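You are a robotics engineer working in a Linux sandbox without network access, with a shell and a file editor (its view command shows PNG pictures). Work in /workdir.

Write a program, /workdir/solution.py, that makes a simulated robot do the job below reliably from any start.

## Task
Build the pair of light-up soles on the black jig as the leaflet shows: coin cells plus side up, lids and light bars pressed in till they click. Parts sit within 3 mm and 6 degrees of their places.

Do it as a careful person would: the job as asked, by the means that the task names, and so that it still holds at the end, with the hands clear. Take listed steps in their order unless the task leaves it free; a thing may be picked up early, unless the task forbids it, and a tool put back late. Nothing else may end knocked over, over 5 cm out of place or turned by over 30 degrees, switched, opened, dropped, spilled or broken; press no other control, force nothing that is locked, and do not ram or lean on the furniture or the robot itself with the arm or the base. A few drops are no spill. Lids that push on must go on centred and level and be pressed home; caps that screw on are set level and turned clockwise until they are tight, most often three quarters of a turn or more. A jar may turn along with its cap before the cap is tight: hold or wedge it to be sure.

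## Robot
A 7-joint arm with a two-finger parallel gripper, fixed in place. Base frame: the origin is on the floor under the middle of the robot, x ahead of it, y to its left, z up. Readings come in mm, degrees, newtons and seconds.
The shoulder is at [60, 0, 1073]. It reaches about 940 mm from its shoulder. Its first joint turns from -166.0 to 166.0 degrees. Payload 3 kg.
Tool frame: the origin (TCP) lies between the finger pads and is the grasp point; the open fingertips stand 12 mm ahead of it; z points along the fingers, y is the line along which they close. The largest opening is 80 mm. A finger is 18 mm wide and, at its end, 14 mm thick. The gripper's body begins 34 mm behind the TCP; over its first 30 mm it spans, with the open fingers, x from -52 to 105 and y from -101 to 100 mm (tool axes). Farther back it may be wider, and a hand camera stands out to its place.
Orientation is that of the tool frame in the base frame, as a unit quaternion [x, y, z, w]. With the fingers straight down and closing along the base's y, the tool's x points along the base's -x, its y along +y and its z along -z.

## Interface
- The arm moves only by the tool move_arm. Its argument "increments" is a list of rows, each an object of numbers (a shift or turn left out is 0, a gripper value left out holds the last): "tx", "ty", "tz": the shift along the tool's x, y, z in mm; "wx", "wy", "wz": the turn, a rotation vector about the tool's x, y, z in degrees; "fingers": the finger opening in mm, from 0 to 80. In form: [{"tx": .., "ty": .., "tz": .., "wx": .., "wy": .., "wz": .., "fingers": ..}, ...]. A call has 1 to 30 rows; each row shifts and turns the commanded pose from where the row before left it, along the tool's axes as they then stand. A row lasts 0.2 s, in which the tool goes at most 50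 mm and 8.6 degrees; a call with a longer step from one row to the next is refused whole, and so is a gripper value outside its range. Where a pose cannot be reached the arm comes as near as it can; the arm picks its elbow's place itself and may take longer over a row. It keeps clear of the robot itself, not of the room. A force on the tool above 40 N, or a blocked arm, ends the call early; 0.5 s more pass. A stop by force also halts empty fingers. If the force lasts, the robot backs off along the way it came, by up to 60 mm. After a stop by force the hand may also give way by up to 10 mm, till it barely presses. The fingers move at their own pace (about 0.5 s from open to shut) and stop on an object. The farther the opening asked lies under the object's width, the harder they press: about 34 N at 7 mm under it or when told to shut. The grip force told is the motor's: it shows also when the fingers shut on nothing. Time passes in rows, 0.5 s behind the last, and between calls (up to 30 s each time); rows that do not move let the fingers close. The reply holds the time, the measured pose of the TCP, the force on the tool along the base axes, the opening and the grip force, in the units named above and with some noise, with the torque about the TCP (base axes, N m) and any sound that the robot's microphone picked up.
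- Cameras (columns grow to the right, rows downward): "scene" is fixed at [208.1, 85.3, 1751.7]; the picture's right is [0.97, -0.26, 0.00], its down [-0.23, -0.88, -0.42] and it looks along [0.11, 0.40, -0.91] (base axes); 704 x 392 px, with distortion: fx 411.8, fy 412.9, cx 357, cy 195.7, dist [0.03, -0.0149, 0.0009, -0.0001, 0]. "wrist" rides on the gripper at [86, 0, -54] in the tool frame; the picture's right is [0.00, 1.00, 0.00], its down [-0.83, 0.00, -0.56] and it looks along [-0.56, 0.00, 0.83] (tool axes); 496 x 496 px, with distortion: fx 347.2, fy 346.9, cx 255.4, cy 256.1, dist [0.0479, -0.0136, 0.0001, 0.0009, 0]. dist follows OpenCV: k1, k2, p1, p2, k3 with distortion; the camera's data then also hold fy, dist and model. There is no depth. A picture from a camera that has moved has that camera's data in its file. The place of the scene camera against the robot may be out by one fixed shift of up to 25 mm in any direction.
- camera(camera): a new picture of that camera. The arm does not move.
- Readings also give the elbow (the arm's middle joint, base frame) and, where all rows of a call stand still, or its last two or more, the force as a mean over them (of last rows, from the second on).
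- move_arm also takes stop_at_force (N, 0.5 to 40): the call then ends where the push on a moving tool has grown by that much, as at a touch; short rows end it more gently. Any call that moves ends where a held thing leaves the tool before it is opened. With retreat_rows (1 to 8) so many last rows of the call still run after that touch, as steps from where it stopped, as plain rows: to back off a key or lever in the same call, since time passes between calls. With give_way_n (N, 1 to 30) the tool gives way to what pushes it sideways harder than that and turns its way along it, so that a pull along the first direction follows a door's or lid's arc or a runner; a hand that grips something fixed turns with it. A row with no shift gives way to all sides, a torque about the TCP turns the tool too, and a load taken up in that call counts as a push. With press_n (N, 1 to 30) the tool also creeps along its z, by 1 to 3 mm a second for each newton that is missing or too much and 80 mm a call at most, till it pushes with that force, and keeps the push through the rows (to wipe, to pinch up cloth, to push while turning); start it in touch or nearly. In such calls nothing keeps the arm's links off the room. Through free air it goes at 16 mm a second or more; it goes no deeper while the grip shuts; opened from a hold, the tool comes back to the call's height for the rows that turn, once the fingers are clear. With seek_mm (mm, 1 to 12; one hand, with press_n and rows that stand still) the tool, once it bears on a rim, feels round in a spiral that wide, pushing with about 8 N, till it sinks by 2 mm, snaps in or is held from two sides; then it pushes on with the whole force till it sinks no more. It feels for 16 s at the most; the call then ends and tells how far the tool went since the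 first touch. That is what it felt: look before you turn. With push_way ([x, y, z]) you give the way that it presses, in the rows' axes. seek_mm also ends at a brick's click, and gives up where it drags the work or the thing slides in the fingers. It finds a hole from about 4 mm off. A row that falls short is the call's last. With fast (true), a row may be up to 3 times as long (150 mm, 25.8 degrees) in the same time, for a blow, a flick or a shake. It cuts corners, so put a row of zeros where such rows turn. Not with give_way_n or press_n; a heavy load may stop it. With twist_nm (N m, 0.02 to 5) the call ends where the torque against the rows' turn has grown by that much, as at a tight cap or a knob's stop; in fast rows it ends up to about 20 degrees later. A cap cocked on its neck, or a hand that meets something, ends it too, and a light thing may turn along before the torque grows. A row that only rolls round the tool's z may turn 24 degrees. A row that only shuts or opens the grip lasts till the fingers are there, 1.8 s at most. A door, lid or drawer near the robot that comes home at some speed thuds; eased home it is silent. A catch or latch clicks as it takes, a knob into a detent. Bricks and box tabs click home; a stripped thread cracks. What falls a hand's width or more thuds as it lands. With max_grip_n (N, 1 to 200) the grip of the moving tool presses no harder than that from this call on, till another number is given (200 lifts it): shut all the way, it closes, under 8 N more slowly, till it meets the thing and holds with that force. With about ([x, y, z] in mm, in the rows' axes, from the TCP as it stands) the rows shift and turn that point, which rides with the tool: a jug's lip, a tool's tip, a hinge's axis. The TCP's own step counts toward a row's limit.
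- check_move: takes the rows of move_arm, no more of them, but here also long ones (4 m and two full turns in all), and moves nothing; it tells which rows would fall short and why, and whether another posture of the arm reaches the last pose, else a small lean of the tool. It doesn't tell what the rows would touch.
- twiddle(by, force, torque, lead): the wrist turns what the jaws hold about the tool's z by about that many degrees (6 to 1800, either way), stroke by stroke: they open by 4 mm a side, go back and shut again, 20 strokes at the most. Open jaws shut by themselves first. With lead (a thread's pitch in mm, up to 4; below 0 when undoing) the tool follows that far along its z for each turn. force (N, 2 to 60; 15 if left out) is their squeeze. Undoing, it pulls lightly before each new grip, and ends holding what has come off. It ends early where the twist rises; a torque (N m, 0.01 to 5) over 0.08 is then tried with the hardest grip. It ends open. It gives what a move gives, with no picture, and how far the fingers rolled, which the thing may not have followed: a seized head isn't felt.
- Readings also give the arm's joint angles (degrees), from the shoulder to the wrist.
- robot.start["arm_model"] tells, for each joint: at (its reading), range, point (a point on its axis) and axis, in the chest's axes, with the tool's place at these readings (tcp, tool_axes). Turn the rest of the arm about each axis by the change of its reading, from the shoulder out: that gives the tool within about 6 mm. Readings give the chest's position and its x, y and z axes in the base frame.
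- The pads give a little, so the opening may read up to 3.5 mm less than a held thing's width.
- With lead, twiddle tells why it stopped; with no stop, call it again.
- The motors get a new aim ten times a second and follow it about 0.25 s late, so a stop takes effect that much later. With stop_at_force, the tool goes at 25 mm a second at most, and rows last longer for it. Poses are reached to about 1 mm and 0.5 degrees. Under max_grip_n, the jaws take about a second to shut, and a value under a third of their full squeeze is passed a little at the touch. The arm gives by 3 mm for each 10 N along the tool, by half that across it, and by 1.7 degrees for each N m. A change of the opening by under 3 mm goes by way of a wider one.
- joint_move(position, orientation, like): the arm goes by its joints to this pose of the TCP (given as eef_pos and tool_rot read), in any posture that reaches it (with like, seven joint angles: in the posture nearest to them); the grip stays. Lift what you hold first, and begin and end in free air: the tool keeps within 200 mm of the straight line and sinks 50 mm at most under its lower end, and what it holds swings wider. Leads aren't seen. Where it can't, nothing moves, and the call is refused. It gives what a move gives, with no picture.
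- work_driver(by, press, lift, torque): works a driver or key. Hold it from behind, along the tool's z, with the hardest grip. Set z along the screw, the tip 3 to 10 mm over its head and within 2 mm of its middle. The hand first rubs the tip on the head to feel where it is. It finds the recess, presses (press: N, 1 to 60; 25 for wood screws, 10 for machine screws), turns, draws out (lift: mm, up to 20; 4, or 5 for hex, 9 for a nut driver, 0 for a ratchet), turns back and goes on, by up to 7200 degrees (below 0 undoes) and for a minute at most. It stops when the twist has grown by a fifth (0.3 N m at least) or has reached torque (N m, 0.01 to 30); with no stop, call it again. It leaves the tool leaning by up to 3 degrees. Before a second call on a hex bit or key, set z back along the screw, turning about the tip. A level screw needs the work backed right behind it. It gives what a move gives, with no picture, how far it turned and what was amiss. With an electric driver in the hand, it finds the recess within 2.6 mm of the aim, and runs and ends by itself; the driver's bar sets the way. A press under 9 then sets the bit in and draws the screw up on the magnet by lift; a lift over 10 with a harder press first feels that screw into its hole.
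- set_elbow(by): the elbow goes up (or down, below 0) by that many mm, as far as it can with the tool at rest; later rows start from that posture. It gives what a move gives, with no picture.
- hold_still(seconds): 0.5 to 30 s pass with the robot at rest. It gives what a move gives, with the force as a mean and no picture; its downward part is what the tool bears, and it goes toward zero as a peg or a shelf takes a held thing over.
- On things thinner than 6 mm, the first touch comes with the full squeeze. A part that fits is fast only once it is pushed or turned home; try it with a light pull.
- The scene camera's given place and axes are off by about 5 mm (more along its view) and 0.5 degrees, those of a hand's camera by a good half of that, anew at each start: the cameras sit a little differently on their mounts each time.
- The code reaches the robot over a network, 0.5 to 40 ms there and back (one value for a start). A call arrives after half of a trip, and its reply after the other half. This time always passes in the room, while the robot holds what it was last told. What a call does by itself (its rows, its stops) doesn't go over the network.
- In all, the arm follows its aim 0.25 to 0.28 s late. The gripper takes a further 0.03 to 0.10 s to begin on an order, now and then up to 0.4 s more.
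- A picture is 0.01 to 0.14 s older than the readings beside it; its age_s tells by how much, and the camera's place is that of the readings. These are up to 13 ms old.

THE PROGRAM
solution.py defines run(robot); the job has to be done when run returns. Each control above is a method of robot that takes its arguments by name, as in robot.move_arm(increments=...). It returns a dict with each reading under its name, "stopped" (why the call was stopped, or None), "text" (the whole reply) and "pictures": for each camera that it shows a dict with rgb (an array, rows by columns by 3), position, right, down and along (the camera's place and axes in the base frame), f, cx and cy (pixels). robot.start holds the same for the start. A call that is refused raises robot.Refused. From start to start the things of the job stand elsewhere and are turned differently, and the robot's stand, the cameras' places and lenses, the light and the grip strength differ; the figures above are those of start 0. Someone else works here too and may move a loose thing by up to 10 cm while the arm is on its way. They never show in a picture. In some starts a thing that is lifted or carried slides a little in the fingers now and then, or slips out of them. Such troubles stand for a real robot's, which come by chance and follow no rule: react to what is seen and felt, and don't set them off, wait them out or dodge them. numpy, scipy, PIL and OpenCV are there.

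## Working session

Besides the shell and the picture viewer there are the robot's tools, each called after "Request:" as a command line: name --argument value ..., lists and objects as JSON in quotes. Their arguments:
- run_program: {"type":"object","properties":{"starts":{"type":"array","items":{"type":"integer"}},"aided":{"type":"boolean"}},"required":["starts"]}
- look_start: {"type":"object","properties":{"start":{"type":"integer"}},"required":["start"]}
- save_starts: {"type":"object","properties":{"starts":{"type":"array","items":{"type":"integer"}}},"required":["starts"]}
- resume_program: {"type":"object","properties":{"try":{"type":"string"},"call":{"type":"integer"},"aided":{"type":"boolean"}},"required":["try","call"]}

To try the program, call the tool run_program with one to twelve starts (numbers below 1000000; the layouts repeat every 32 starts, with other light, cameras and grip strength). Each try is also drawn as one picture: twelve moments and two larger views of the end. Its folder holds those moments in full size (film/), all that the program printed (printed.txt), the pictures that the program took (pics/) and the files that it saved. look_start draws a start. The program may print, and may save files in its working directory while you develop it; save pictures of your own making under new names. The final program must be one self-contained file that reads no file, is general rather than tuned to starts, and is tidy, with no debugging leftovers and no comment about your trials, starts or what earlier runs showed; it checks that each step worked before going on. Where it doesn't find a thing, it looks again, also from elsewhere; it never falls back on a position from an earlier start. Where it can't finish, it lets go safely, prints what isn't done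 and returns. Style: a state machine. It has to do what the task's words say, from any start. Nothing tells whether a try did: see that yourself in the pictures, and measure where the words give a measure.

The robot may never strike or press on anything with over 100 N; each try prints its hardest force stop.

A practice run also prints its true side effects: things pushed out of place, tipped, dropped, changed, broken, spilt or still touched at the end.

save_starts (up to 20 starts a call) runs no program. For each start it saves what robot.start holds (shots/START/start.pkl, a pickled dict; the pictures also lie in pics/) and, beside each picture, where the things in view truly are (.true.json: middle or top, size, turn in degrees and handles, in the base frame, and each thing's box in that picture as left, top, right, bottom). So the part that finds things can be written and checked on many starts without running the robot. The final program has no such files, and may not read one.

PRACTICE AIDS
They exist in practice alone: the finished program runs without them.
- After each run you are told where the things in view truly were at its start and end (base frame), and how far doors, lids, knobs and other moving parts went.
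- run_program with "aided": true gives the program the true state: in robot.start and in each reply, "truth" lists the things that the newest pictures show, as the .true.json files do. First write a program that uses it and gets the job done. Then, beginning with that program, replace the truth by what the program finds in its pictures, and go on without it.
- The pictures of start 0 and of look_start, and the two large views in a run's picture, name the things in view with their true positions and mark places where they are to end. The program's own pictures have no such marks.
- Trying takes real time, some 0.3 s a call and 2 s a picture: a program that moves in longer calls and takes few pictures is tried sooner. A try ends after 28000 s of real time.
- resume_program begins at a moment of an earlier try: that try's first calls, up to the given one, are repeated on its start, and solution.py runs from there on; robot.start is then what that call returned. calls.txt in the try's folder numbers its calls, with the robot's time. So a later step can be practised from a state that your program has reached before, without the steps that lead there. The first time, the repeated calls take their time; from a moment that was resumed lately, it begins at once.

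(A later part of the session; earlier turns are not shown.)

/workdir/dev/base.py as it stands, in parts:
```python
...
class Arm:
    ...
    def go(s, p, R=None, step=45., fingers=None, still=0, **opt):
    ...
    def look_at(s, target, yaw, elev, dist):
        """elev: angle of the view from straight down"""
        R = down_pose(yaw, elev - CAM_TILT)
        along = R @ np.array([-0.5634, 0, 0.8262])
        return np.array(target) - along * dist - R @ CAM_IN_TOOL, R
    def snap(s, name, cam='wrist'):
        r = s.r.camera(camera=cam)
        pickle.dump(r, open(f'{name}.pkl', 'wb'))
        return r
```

Request:
run_program --starts '[0]' --aided true

```text
start 0: the program ran to its end; ended at 58 s after 61 calls; force stops 0; side effects: none; picture: runs/004_start0/film.png
truly, at the start (base frame, mm): left trainer sole middle [246.0, 597.0, 751.0], turned -44.0 degrees; battery case middle [362.0, 218.0, 748.0], turned 87.0 degrees; coin cell middle [158.0, 631.0, 759.0], turned -20.0 degrees; forefoot pad middle [235.0, 811.0, 746.0], turned -134.0 degrees; right trainer sole middle [506.0, 325.0, 751.0], turned -50.0 degrees; battery case middle [317.0, 288.0, 748.0], turned 125.0 degrees; coin cell middle [606.0, 299.0, 759.0], turned -59.0 degrees; forefoot pad middle [540.0, 193.0, 746.0], turned -95.0 degrees; light bar middle [112.0, 562.0, 746.0], turned -144.0 degrees; light bar middle [125.0, 483.0, 746.0], turned 100.0 degrees; battery lid middle [26.0, 531.0, 744.0], turned -19.0 degrees; light bar middle [431.0, 185.0, 746.0], turned -47.0 degrees; light bar middle [312.0, 190.0, 746.0], turned -167.0 degrees; battery lid middle [426.0, 119.0, 744.0], turned -143.0 degrees; small top block middle [-28.0, 603.0, 757.0],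 turned -42.0 degrees; medium top block middle [-82.0, 660.0, 758.0], turned -47.0 degrees
truly, at the end (base frame, mm): left trainer sole middle [246.0, 597.0, 751.0], turned -44.0 degrees; coin cell middle [158.0, 631.0, 759.0], turned -20.0 degrees; forefoot pad middle [235.0, 811.0, 746.0], turned -134.0 degrees; right trainer sole middle [506.0, 325.0, 751.0], turned -50.0 degrees; coin cell middle [606.0, 299.0, 759.0], turned -59.0 degrees; forefoot pad middle [540.0, 193.0, 746.0], turned -95.0 degrees; light bar middle [112.0, 562.0, 746.0], turned -144.0 degrees; light bar middle [125.0, 483.0, 746.0], turned 100.0 degrees; battery lid middle [26.0, 531.0, 744.0], turned -19.0 degrees; light bar middle [431.0, 185.0, 746.0], turned -47.0 degrees; battery lid middle [426.0, 119.0, 744.0], turned -143.0 degrees; parts board middle [606.0, 299.0, 748.0], turned -59.0 degrees; light-up sole leaflet middle [610.0, 581.0, 873.0], turned -48.0 degrees
entre': [158.0, 631.0, 759.0], 'size': [20.0, 20.0, 3.0], 'yaw': -20.0, 'tilt': 0, 'foot_top_z': [757.0, 760.0]}, {'name': 'forefoot pad', 'centre': [235.0, 811.0, 746.0], 'size': [38.0, 38.0, 12.0], 'yaw': -134.0, 'tilt': 0, 'foot_top_z': [740.0, 752.0]}, {'name': 'right trainer sole', 'centre': [506.0, 325.0, 751.0], 'size': [72.0, 181.0, 22.0], 'yaw': -50.0, 'tilt': 0, 'foot_top_z': [740.0, 762.0]}, {'name': 'battery case', 'centre': [317.0, 288.0, 748.0], 'size': [29.0, 35.0, 16.0], 'yaw': 125.0, 'tilt': 0, 'foot_top_z': [740.0, 755.0]}, {'name': 'coin cell', 'centre': [606.0, 299.0, 759.0], 'size': [20.0, 20.0, 3.0], 'yaw': -59.0, 'tilt': 0, 'foot_top_z': [757.0, 760.0]}, {'name': 'forefoot pad', 'centre': [540.0, 193.0, 746.0], 'size': [38.0, 38.0, 12.0], 'yaw': -95.0, 'tilt': 0, 'foot_top_z': [740.0, 752.0]},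 {'name': 'small top block', 'centre': [-28.0, 603.0, 757.0], 'size': [44.0, 51.0, 33.0], 'yaw': -42.0, 'tilt': 0, 'foot_top_z': [740.0, 773.0]}, {'name': 'medium top block', 'centre': [-82.0, 660.0, 758.0], 'size': [48.0, 55.0, 36.0], 'yaw': -47.0, 'tilt': 0, 'foot_top_z': [740.0, 776.0]}]
taken
[492.8, 667.6, 1000.5] [71.4, 40.3, -18.3, 78.4, 9.5, 42.9, 9.5] []
[562.3, 595.5, 1000.3] [65.1, 36.8, -19.0, 84.4, 13.4, 40.2, -0.8] []
[631.3, 523.6, 1000.9] [56.3, 35.7, -17.3, 85.7, 15.9, 39.8, -10.5] []
[700.8, 451.5, 999.3] [46.8, 37.5, -15.6, 82.4, 18.7, 41.7, -19.8] []
[466.4, 641.5, 928.6] [75.4, 39.3, -20.1, 92.1, 12.6, 30.9, 8.1] []
[535.4, 569.3, 928.7] [66.2, 35.8, -17.6, 97.5, 14.8, 28.1, -2.2] []
[605.4, 498.1, 929.1] [55.9, 34.8, -14.8, 98.2, 17.5, 28.0, -12.9] []
[674.4, 426.0, 929.1] [46.9, 36.3, -14.0, 95.3, 21.8, 30.2, -24.1] []
[468.5, 573.1, 863.9] [73.0, 37.4, -18.2, 106.6, 17.5, 18.0, 0.6] []
[607.7, 430.7, 863.2] [47.9, 35.2, -9.1, 108.2, 21.5, 17.3, -22.1] []
taken
soleL [240.8, 593.9, 829.8] [89.7, 32.2, -16.1, 115.2, 11.6, 29.2, 22.5] []
cell [153.2, 627.9, 829.5] [97.7, 34.1, -15.9, 111.4, 9.7, 31.5, 32.9] []
bar [107.4, 558.8, 819.9] [103.5, 26.4, -16.7, 127.5, 8.4, 23.3, 37.3] []
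bar2 [120.2, 480.4, 819.6] [101.4, 17.7, -16.4, 142.9, 4.5, 15.8, 37.7] []
lid [22.3, 528.0, 815.1] [111.0, 23.4, -15.1, 133.6, 4.0, 20.2, 49.8] []
case [311.9, 283.8, 820.1] [73.4, 7.0, -20.5, 162.2, 17.5, 5.8, -8.0] []
pad [534.9, 190.1, 820.0] [46.1, 21.6, -21.0, 137.0, 29.3, 19.4, -44.7] []
cell2 [601.3, 294.8, 829.8] [50.0, 32.6, -21.2, 115.7, 25.6, 30.2, -33.5] []
soleR [501.8, 321.4, 830.0] [59.8, 23.9, -21.6, 130.8, 23.6, 22.9, -25.2] []
```

```bash
cd /workdir; cat > dev/mont.py <<'EOF'
import sys,pickle,cv2,numpy as np
def load(f):
    if f.endswith('.pkl'):
        d=pickle.load(open(f,'rb')); return list(d['pictures'].values())[-1]['rgb'][...,::-1].copy()
    return cv2.imread(f)
def mont(ims,cols):
    h=max(i.shape[0] for i in ims); w=max(i.shape[1] for i in ims)
    ims=[np.pad(i if i.ndim==3 else np.dstack([i]*3),((0,h-i.shape[0]),(0,w-i.shape[1]),(0,0))) for i in ims]
    while len(ims)%cols: ims.append(np.zeros_like(ims[0]))
    return np.vstack([np.hstack(ims[i:i+cols]) for i in range(0,len(ims),cols)])
if __name__=='__main__':
    out,cols,scale,rot=sys.argv[1],int(sys.argv[2]),float(sys.argv[3]),int(sys.argv[4])
    ims=[cv2.resize(load(f),None,fx=scale,fy=scale,interpolation=cv2.INTER_CUBIC if scale>=1 else cv2.INTER_AREA) for f in sys.argv[5:]]
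    if rot: ims=[i[::-1,::-1] for i in ims]
    cv2.imwrite(out,mont(ims,cols))
EOF
R=runs/004_start0; python3 dev/mont.py pics/a.png 1 2.2 1 $R/leaf_all.pkl;  python3 dev/mont.py pics/b.png 2 1.5 1 $R/leaf{0,1,2,3}.pkl; python3 dev/mont.py pics/c.png 2 1.5 1 $R/leaf{4,5,6,7}.pkl;  python3 dev/mont.py pics/d.png 2 1.8 1 $R/leaf{8,9}.pkl
```

```text
(no output)
```

View /workdir/pics/a.png

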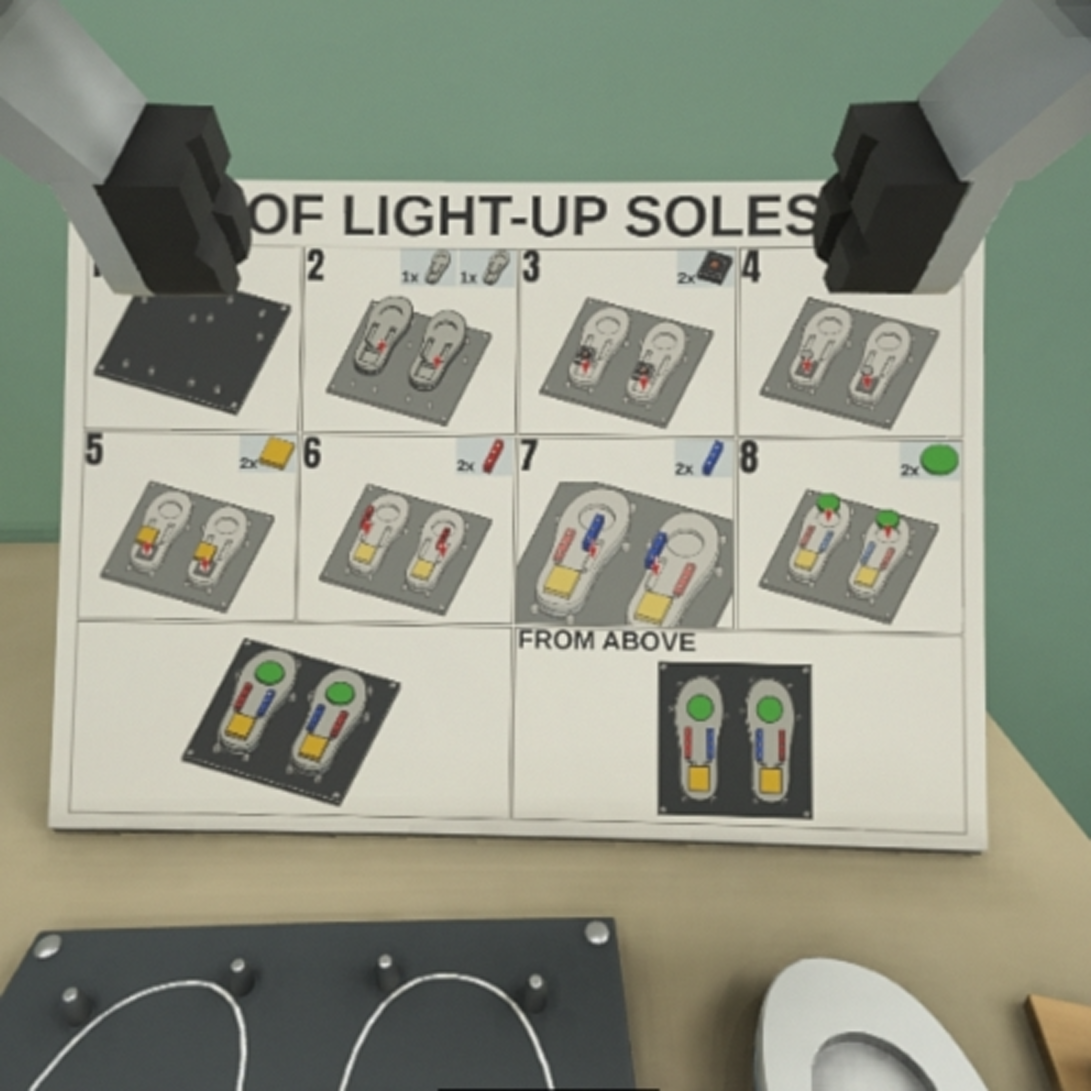

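View /workdir/pics/b.png

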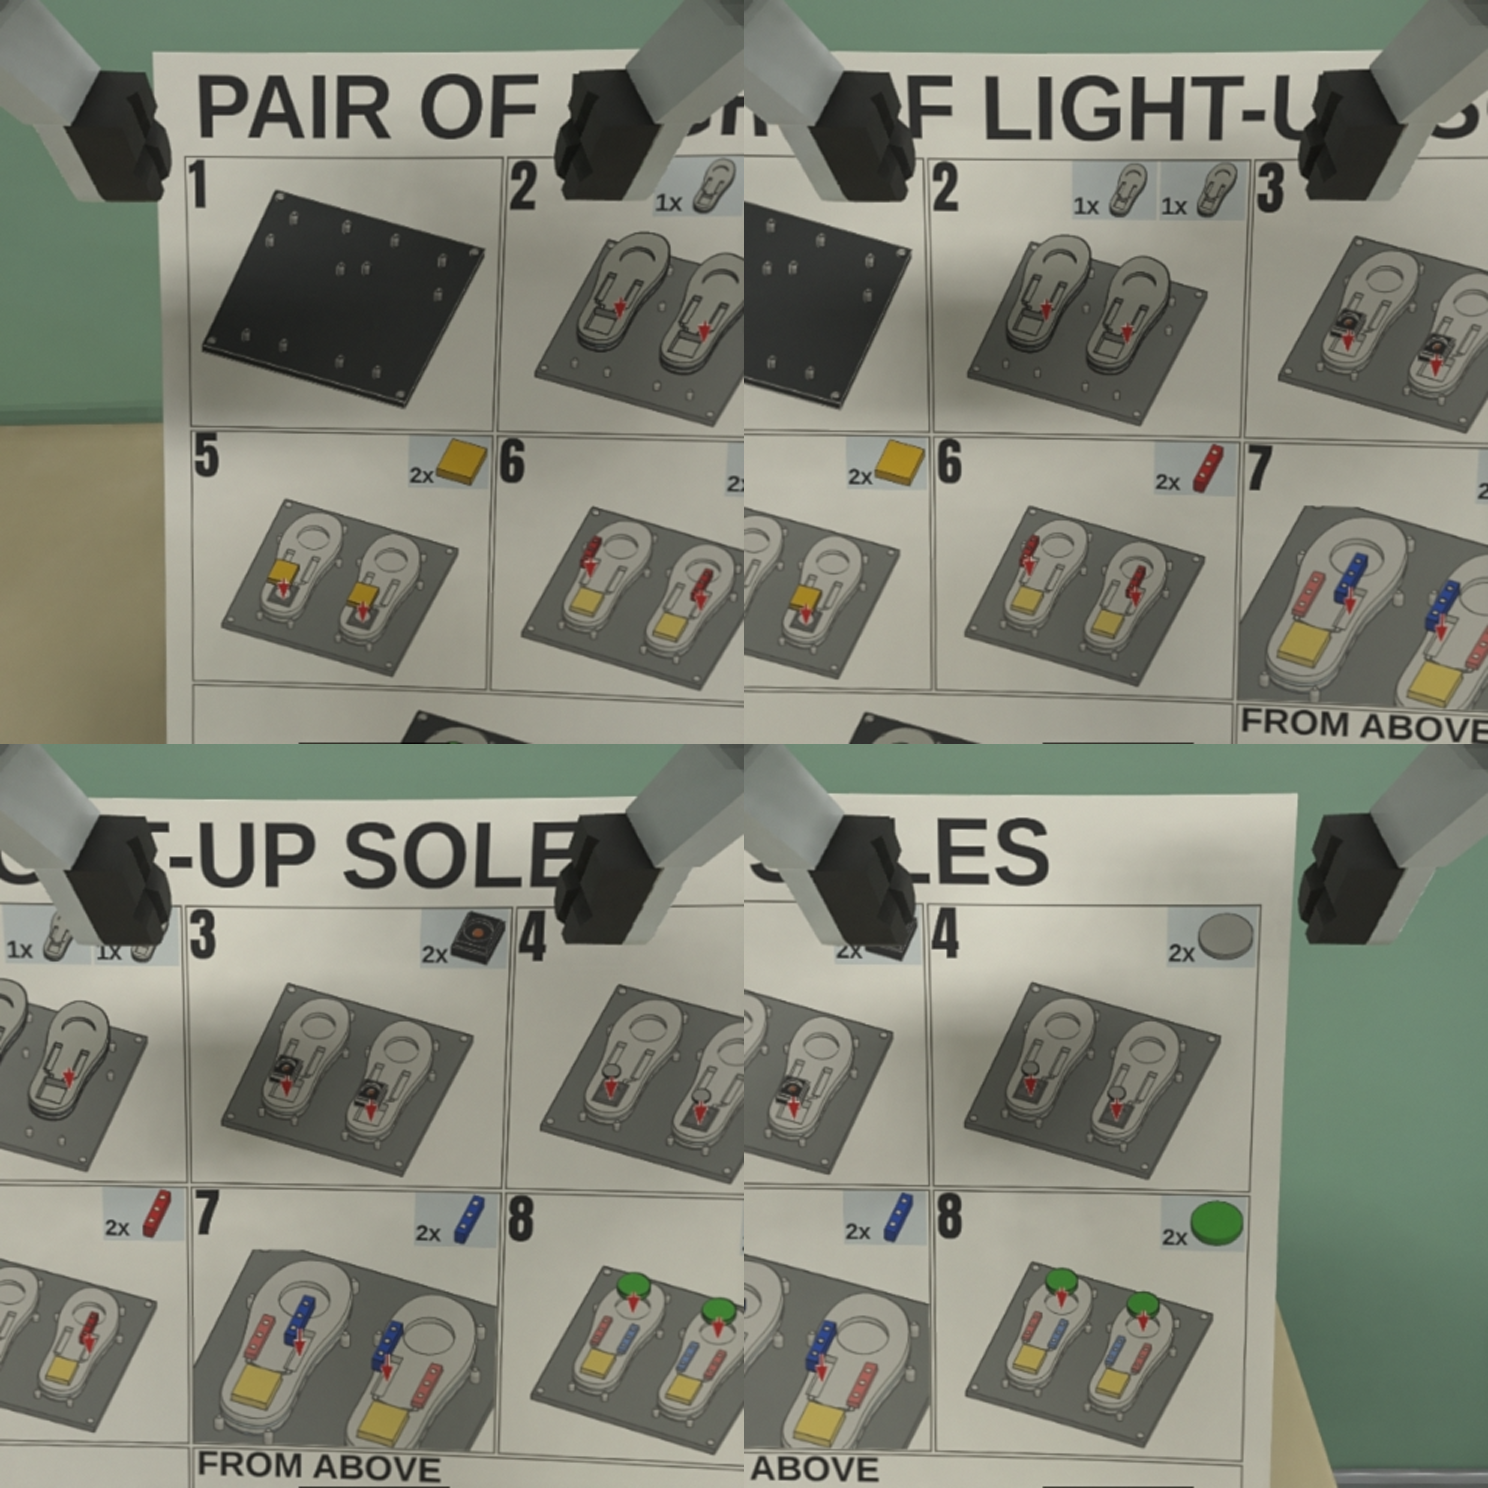

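View /workdir/pics/d.png

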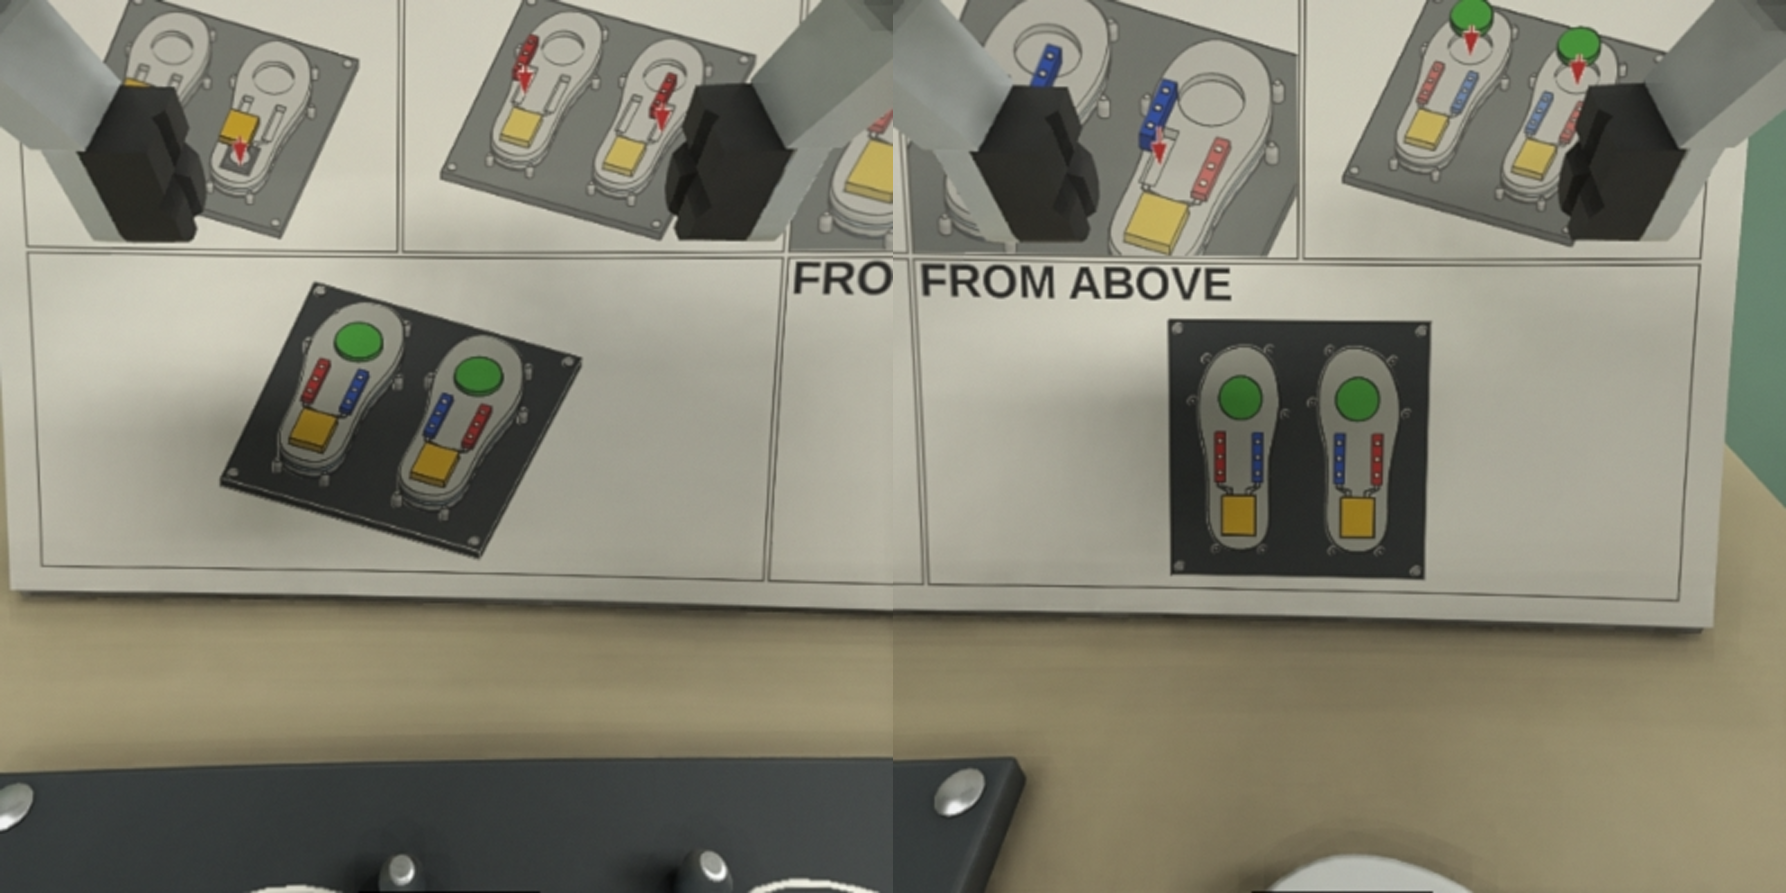

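```bash
cd /workdir; R=runs/004_start0; python3 dev/mont.py pics/a.png 3 1 1 $R/{jig,soleL_a,soleL_b,soleR_a,soleR_b,cell_a,cell_b,cell2_a,cell2_b}.pkl; python3 - <<'EOF'
import sys; sys.path.insert(0,'dev')
from mont import *
ims=[cv2.resize(load(f'runs/004_start0/{n}_{k}.pkl')[176:336,176:336][::-1,::-1],None,fx=2.3,fy=2.3,interpolation=cv2.INTER_CUBIC) for n in 'cell cell2 bar bar2 lid case pad'.split() for k in 'ab']
cv2.imwrite('pics/e.png',mont(ims,4))
EOF
```

```text
(no output)
```

View /workdir/pics/a.png

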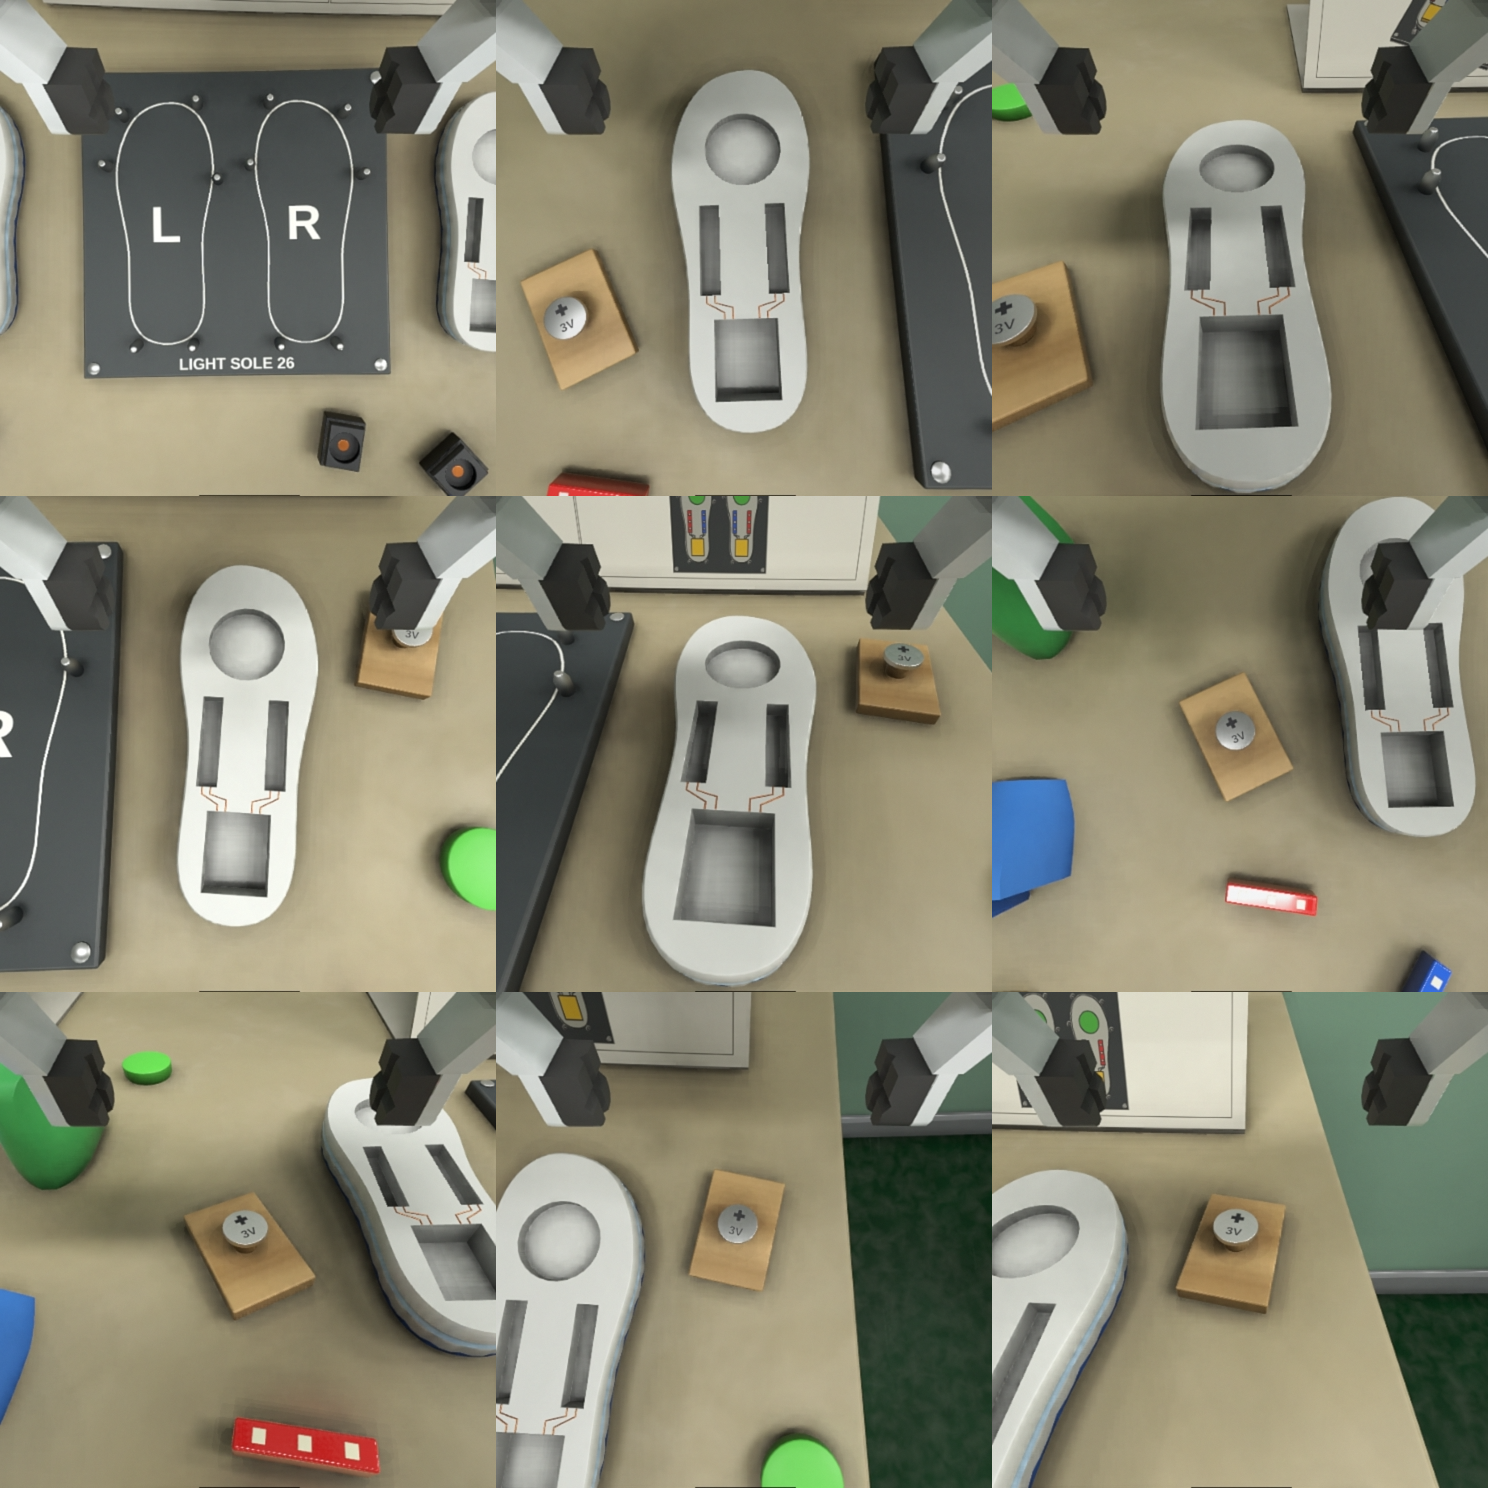

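View /workdir/pics/e.png

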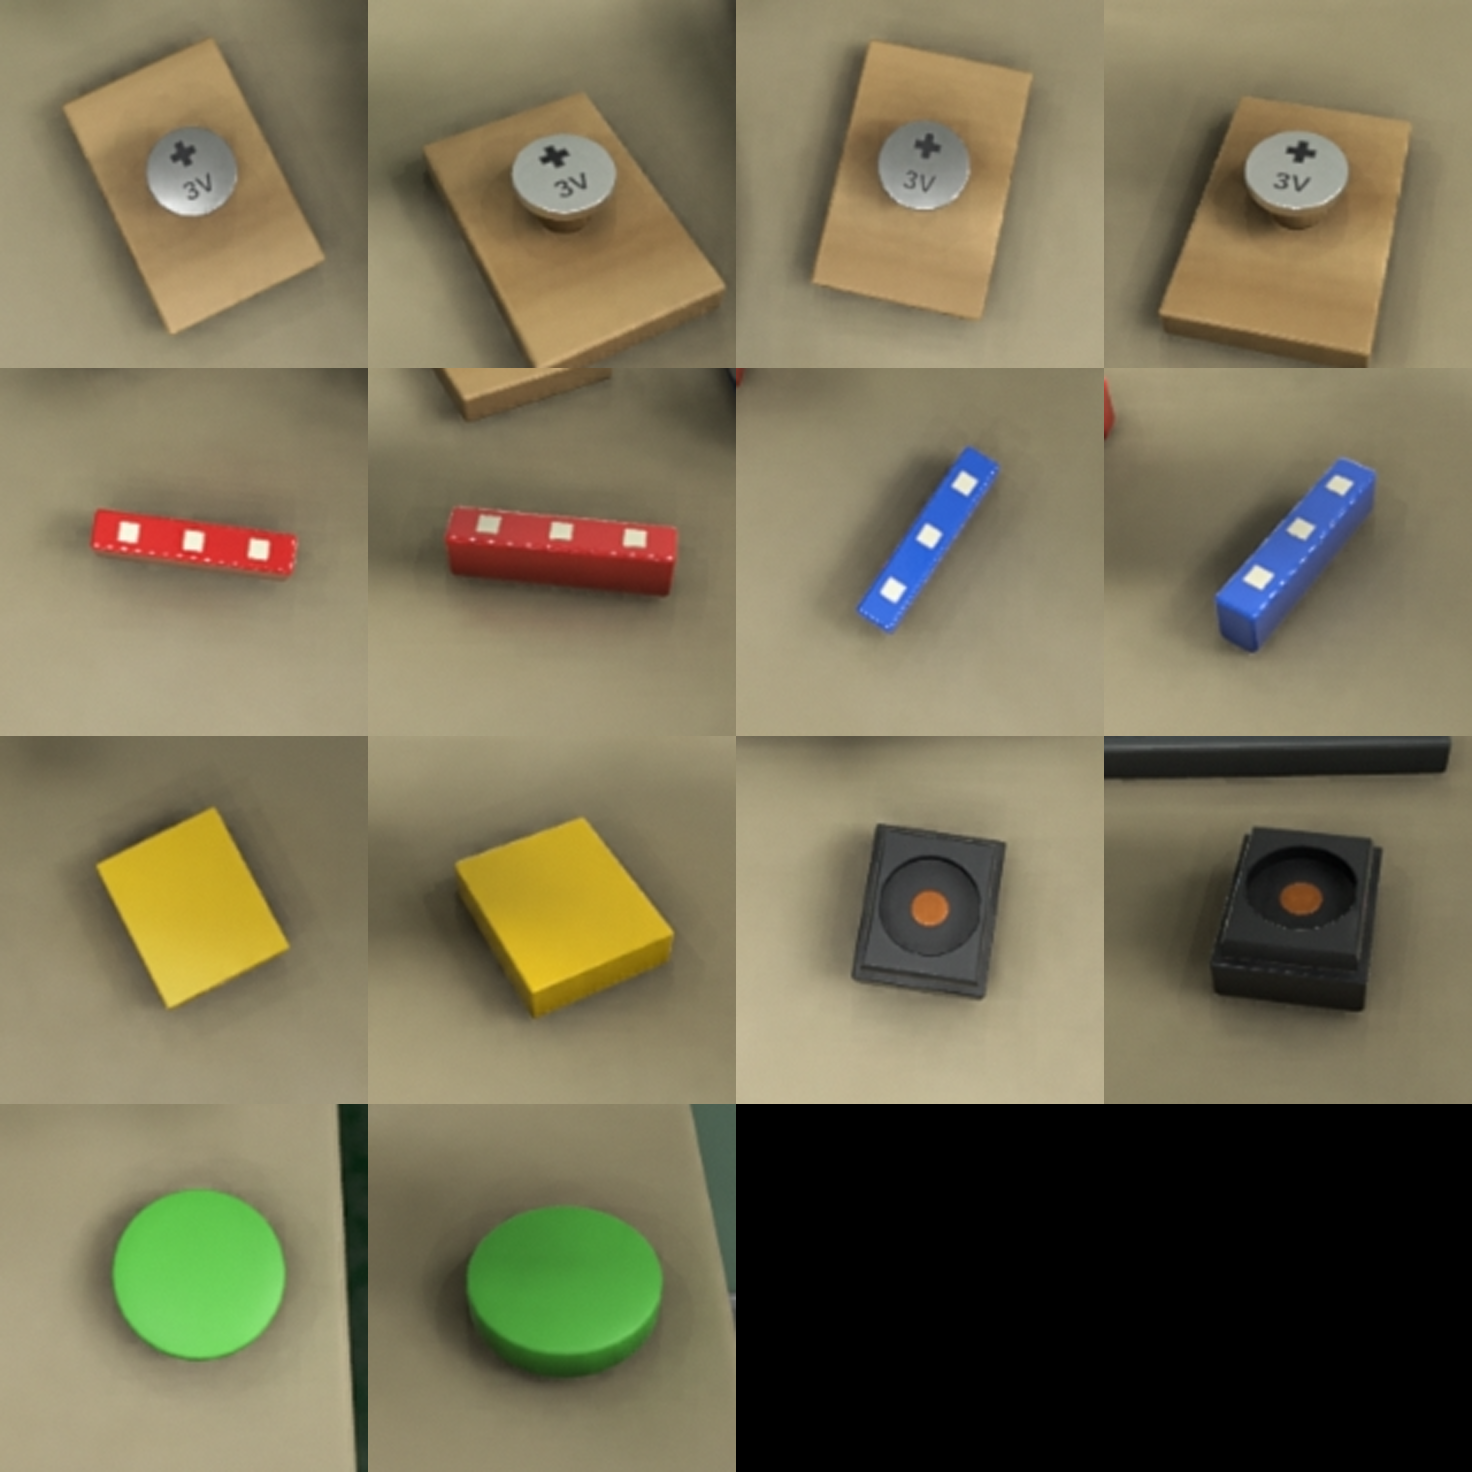

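```bash
cd /workdir
python3 - <<'EOF'
import json,numpy as np
from collections import Counter
rs=[];tl=Counter();sz={}
for i in range(32):
    T={}
    for c in('scene','wrist'):
        for t in json.load(open(f'shots/{i}/pics/000_{c}.true.json'))['things']: T[(t['name'],*t['centre'])]=t
    P=[t for t in T.values() if t['name'] in('battery case','coin cell','forefoot pad','light bar','battery lid') or 'trainer' in t['name']]
    for t in T.values(): tl[t['name'],t['tilt']]+=1; sz.setdefault(t['name'],set()).add((*t['size'],*t['foot_top_z']))
    r=[np.hypot(t['centre'][0]-60,t['centre'][1]) for t in P]
    S=np.array([t['centre'][:2] for t in P]); D=np.linalg.norm(S[:,None]-S,axis=2)+np.eye(len(S))*999
    print(i,len(P),int(min(r)),int(max(r)),int(D.min()),end=' | ')
print(); print(tl); print(sz)
EOF
cat dev/base.py > solution.py; cat >> solution.py <<'EOF'
def run(robot):
    a = Arm(robot)
    h = 44.
    j = np.array([375., 445, 745]); k = 0
    def shot(name, *args):
        p, R = a.look_at(*args); a.go(p, R, still=1); r = a.snap(name); c = r['pictures']['wrist']
        Rc = np.array([c['right'], c['down'], c['along']]).T
        Rt = Rot.from_quat(a.last['tool_rot']).as_matrix()
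        print(name, (np.array(a.last['eef_pos']) - p).round(1), Rot.from_matrix(R.T @ Rt).as_rotvec(degrees=True).round(2), (Rt.T @ (c['position'] - a.last['eef_pos'])).round(1), (Rt.T @ Rc)[:, 2].round(4), a.last['joint angles'][-1])
        pickle.dump((p, R, a.last), open(name + '.pose', 'wb'))
    for yaw, el, d in [(0,0,250),(0,20,230),(0,34,230),(0,55,230),(-45,34,230),(-90,34,230),(-90,10,250),(-90,55,230),(-45,34,150),(0,34,150),(45,34,150),(45,34,230),(90,34,230),(90,10,250),(90,55,230),(135,34,250),(175,34,260),(90,34,330),(0,20,380)]:
        shot(f'jig{k}', j, h + yaw, el, d); k += 1
    for n, p in dict(soleL=(246, 597, 760), soleR=(506, 325, 760)).items():
        for k,(yaw, el, d) in enumerate([(0,0,190),(-85,34,190),(0,34,180),(90,34,190),(170,34,200),(90,5,190)]):
            shot(f'{n}{k}', p, h + yaw, el, d)
    for n, p in dict(cell=(606, 299, 760), pad=(540, 193, 750), red=(431,185,750), lid=(426,119,745), case=(317, 288, 750), blue=(125, 483, 750)).items():
        h = np.degrees(np.arctan2(p[1], p[0]-60))
        for k,(yaw, el, d) in enumerate([(90,34,160),(0,34,160),(-90,34,160),(0,50,150)]):
            shot(f'{n}{k}', p, h + yaw, el, d)
EOF
```

```text
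0 14 315 829 57 | 1 14 531 808 62 | 2 14 508 844 57 | 3 14 488 793 63 | 4 14 379 815 46 | 5 14 423 799 57 | 6 14 377 681 66 | 7 14 388 844 53 | 8 14 332 789 57 | 9 14 418 724 48 | 10 14 475 824 84 | 11 14 452 844 55 | 12 11 428 838 73 | 13 14 419 817 66 | 14 14 334 800 65 | 15 14 472 764 56 | 16 14 389 786 61 | 17 14 391 757 50 | 18 14 396 810 55 | 19 14 384 860 50 | 20 14 336 729 56 | 21 14 369 821 62 | 22 14 384 822 54 | 23 14 447 853 46 | 24 14 400 737 63 | 25 14 453 771 60 | 26 14 428 782 58 | 27 14 406 744 56 | 28 14 446 825 54 | 29 14 351 745 54 | 30 14 371 743 44 | 31 14 325 781 62 | 
Counter({('light bar', 0): 126, ('coin cell', 0): 64, ('forefoot pad', 0): 64, ('battery lid', 0): 64, ('battery case', 0): 63, ('left trainer sole', 0): 32, ('right trainer sole', 0): 32, ('small top block', 0): 12, ('parts board', 0): 12, ('medium top block', 0): 6, ('large top block', 0): 3, ('light-up sole leaflet', 0): 1})
{'left trainer sole': {(72.0, 181.0, 22.0, 740.0, 762.0)}, 'battery case': {(29.0, 35.0, 16.0, 740.0, 755.0)}, 'coin cell': {(20.0, 20.0, 3.0, 757.0, 760.0)}, 'forefoot pad': {(38.0, 38.0, 12.0, 740.0, 752.0)}, 'right trainer sole': {(72.0, 181.0, 22.0, 740.0, 762.0)}, 'light bar': {(9.0, 44.0, 13.0, 740.0, 753.0)}, 'battery lid': {(29.0, 35.0, 9.0, 740.0, 749.0)}, 'small top block': {(44.0, 51.0, 33.0, 740.0, 773.0)}, 'medium top block': {(48.0, 55.0, 36.0, 740.0, 776.0)}, 'parts board': {(40.0, 60.0, 17.0, 740.0, 757.0)}, 'light-up sole leaflet': {(420.0, 193.0, 265.0, 740.0, 1005.0)}, 'large top block': {(51.0, 59.0, 39.0, 740.0, 779.0)}}
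```

Request:
run_program --starts '[0]' --aided true

```text
start 0: the program ran to its end; ended at 149 s after 110 calls; force stops 0; side effects: none; picture: runs/005_start0/film.png
truly, at the start (base frame, mm): left trainer sole middle [246.0, 597.0, 751.0], turned -44.0 degrees; battery case middle [362.0, 218.0, 748.0], turned 87.0 degrees; coin cell middle [158.0, 631.0, 759.0], turned -20.0 degrees; forefoot pad middle [235.0, 811.0, 746.0], turned -134.0 degrees; right trainer sole middle [506.0, 325.0, 751.0], turned -50.0 degrees; battery case middle [317.0, 288.0, 748.0], turned 125.0 degrees; coin cell middle [606.0, 299.0, 759.0], turned -59.0 degrees; forefoot pad middle [540.0, 193.0, 746.0], turned -95.0 degrees; light bar middle [112.0, 562.0, 746.0], turned -144.0 degrees; light bar middle [125.0, 483.0, 746.0], turned 100.0 degrees; battery lid middle [26.0, 531.0, 744.0], turned -19.0 degrees; light bar middle [431.0, 185.0, 746.0], turned -47.0 degrees; light bar middle [312.0, 190.0, 746.0], turned -167.0 degrees; battery lid middle [426.0, 119.0, 744.0], turned -143.0 degrees; small top block middle [-28.0, 603.0, 757.0], turned -42.0 degrees; medium top block middle [-82.0, 660.0, 758.0], turned -47.0 degrees
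truly, at the end (base frame, mm): left trainer sole middle [246.0, 597.0, 751.0], turned -44.0 degrees; battery case middle [362.0, 218.0, 748.0], turned 87.0 degrees; coin cell middle [158.0, 631.0, 759.0], turned -20.0 degrees; forefoot pad middle [235.0, 811.0, 746.0], turned -134.0 degrees; right trainer sole middle [506.0, 325.0, 751.0], turned -50.0 degrees; battery case middle [317.0, 288.0, 748.0], turned 125.0 degrees; coin cell middle [606.0, 299.0, 759.0], turned -59.0 degrees; forefoot pad middle [540.0, 193.0, 746.0], turned -95.0 degrees; light bar middle [112.0, 562.0, 746.0], turned -144.0 degrees; light bar middle [125.0, 483.0, 746.0], turned 100.0 degrees; battery lid middle [26.0, 531.0, 744.0], turned -19.0 degrees; light bar middle [431.0, 185.0, 746.0], turned -47.0 degrees; battery lid middle [426.0, 119.0, 744.0], turned -143.0 degrees; parts board middle [158.0, 631.0, 748.0], turned -20.0 degrees; small top block middle [-28.0, 603.0, 757.0], turned -42.0 degrees; large top block middle [42.0, 673.0, 759.0], turned -43.0 degrees
.17] [ 86.8  -0.8 -54.4] [-0.5617  0.0014  0.8273] -167.7
soleR5 [-0.3 -0.9  1.3] [0.15 0.32 0.33] [ 85.9  -1.1 -54.6] [-5.609e-01 -2.000e-04  8.279e-01] -53.6
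cell0 [ 0.3 -0.7  1.9] [0.23 0.1  0.04] [ 85.4  -0.7 -54.5] [-5.620e-01 -7.000e-04  8.271e-01] -85.5
cell1 [-0.1 -0.4  1.5] [ 0.17 -0.01 -0.01] [ 85.1   0.2 -54.5] [-0.5632 -0.0011  0.8263] -4.9
cell2 [-0.  -0.8  1.3] [-0.14 -0.08  0.14] [ 86.9   0.7 -54.6] [-5.625e-01 -4.000e-04  8.268e-01] 75.7
cell3 [-0.2 -1.   1.9] [ 0.31 -0.36  0.  ] [ 85.4   0.6 -54.3] [-0.5623 -0.001   0.8269] -4.9
pad0 [-0.7 -1.9  1.2] [ 0.07  0.22 -0.11] [ 85.6  -0.5 -54.1] [-0.5619 -0.0026  0.8272] -81.4
pad1 [-0.3 -1.4  1.5] [-0.11 -0.31 -0.24] [ 85.5   0.8 -54.5] [-0.5626 -0.0023  0.8267] -0.1
pad2 [-0.5 -1.   1.7] [-0.25 -0.26 -0.11] [ 86.8   0.6 -54.4] [-5.633e-01  5.000e-04  8.263e-01] 81.1
pad3 [-0.7 -0.8  1.2] [ 0.32 -0.51 -0.03] [ 85.3   0.6 -54.2] [-5.638e-01 -5.000e-04  8.259e-01] 10.5
red0 [ 0.1 -0.8  0.5] [-0.11  0.18 -0.15] [ 85.6  -0.4 -54.4] [-0.561  -0.0027  0.8278] -72.7
red1 [-0.  -0.7  0.5] [ 0.42 -0.07  0.27] [ 85.6   0.5 -54.5] [-0.563  -0.0009  0.8264] 10.4
red2 [-0.3 -1.1  1.1] [-0.35 -0.21  0.26] [ 86.7   0.8 -54.3] [-5.629e-01 -2.000e-04  8.266e-01] 95.2
red3 [-0.3 -1.   0.9] [ 0.27 -0.41  0.08] [ 85.5   0.4 -54.3] [-5.628e-01 -3.000e-04  8.266e-01] 85.8
lid0 [-0.9 -0.5  0.5] [0.27 0.08 0.03] [ 85.5  -0.7 -54.2] [-0.5612 -0.0026  0.8277] -58.3
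lid1 [-0.1 -0.7  1.1] [ 0.21 -0.14  0.07] [ 85.7   0.6 -54.2] [-5.639e-01 -8.000e-04  8.258e-01] 17.9
lid2 [-0.7 -0.9  0.7] [-0.19 -0.16  0.35] [ 86.8   0.5 -54.6] [-5.632e-01  3.000e-04  8.264e-01] 100.5
lid3 [-0.2 -2.1  0.5] [ 0.1  -0.45 -0.13] [ 85.4   1.4 -54.1] [-0.5619 -0.0022  0.8272] 98.4
case0 [-0.5 -1.5 -0.5] [0.2  0.24 0.2 ] [ 86.1  -0.7 -54.4] [-5.622e-01 -7.000e-04  8.270e-01] -56.4
case1 [-0.4 -0.4  0.1] [ 0.31 -0.15  0.1 ] [ 85.3   0.2 -54.4] [-0.5633 -0.0026  0.8263] 17.9
case2 [-0.2 -0.4 -0.1] [-0.08 -0.5   0.09] [ 86.5   0.7 -54.8] [-0.5626  0.0014  0.8267] 101.1
case3 [-0.  -1.4 -0.4] [ 0.4  -0.1  -0.07] [ 85.4   0.3 -54.1] [-0.5634 -0.0024  0.8261] 91.3
blue0 [ 0.6  0.1 -0.7] [0.15 0.27 0.36] [ 86.5  -1.  -54.4] [-5.603e-01 -3.000e-04  8.282e-01] -52.9
blue1 [ 0.7 -0.1 -1.2] [ 0.1  -0.05  0.2 ] [ 85.1  -0.2 -54.3] [-0.5608 -0.0023  0.828 ] 26.5
blue2 [ 0.9  0.6 -1.5] [ 0.11 -0.3   0.25] [ 86.2   0.6 -54.4] [-5.637e-01  7.000e-04  8.260e-01] 106.9
blue3 [ 0.5 -0.4 -1.3] [ 0.35 -0.37  0.32] [ 85.1   0.1 -54.1] [-0.5619 -0.0027  0.8272] 58.3
```

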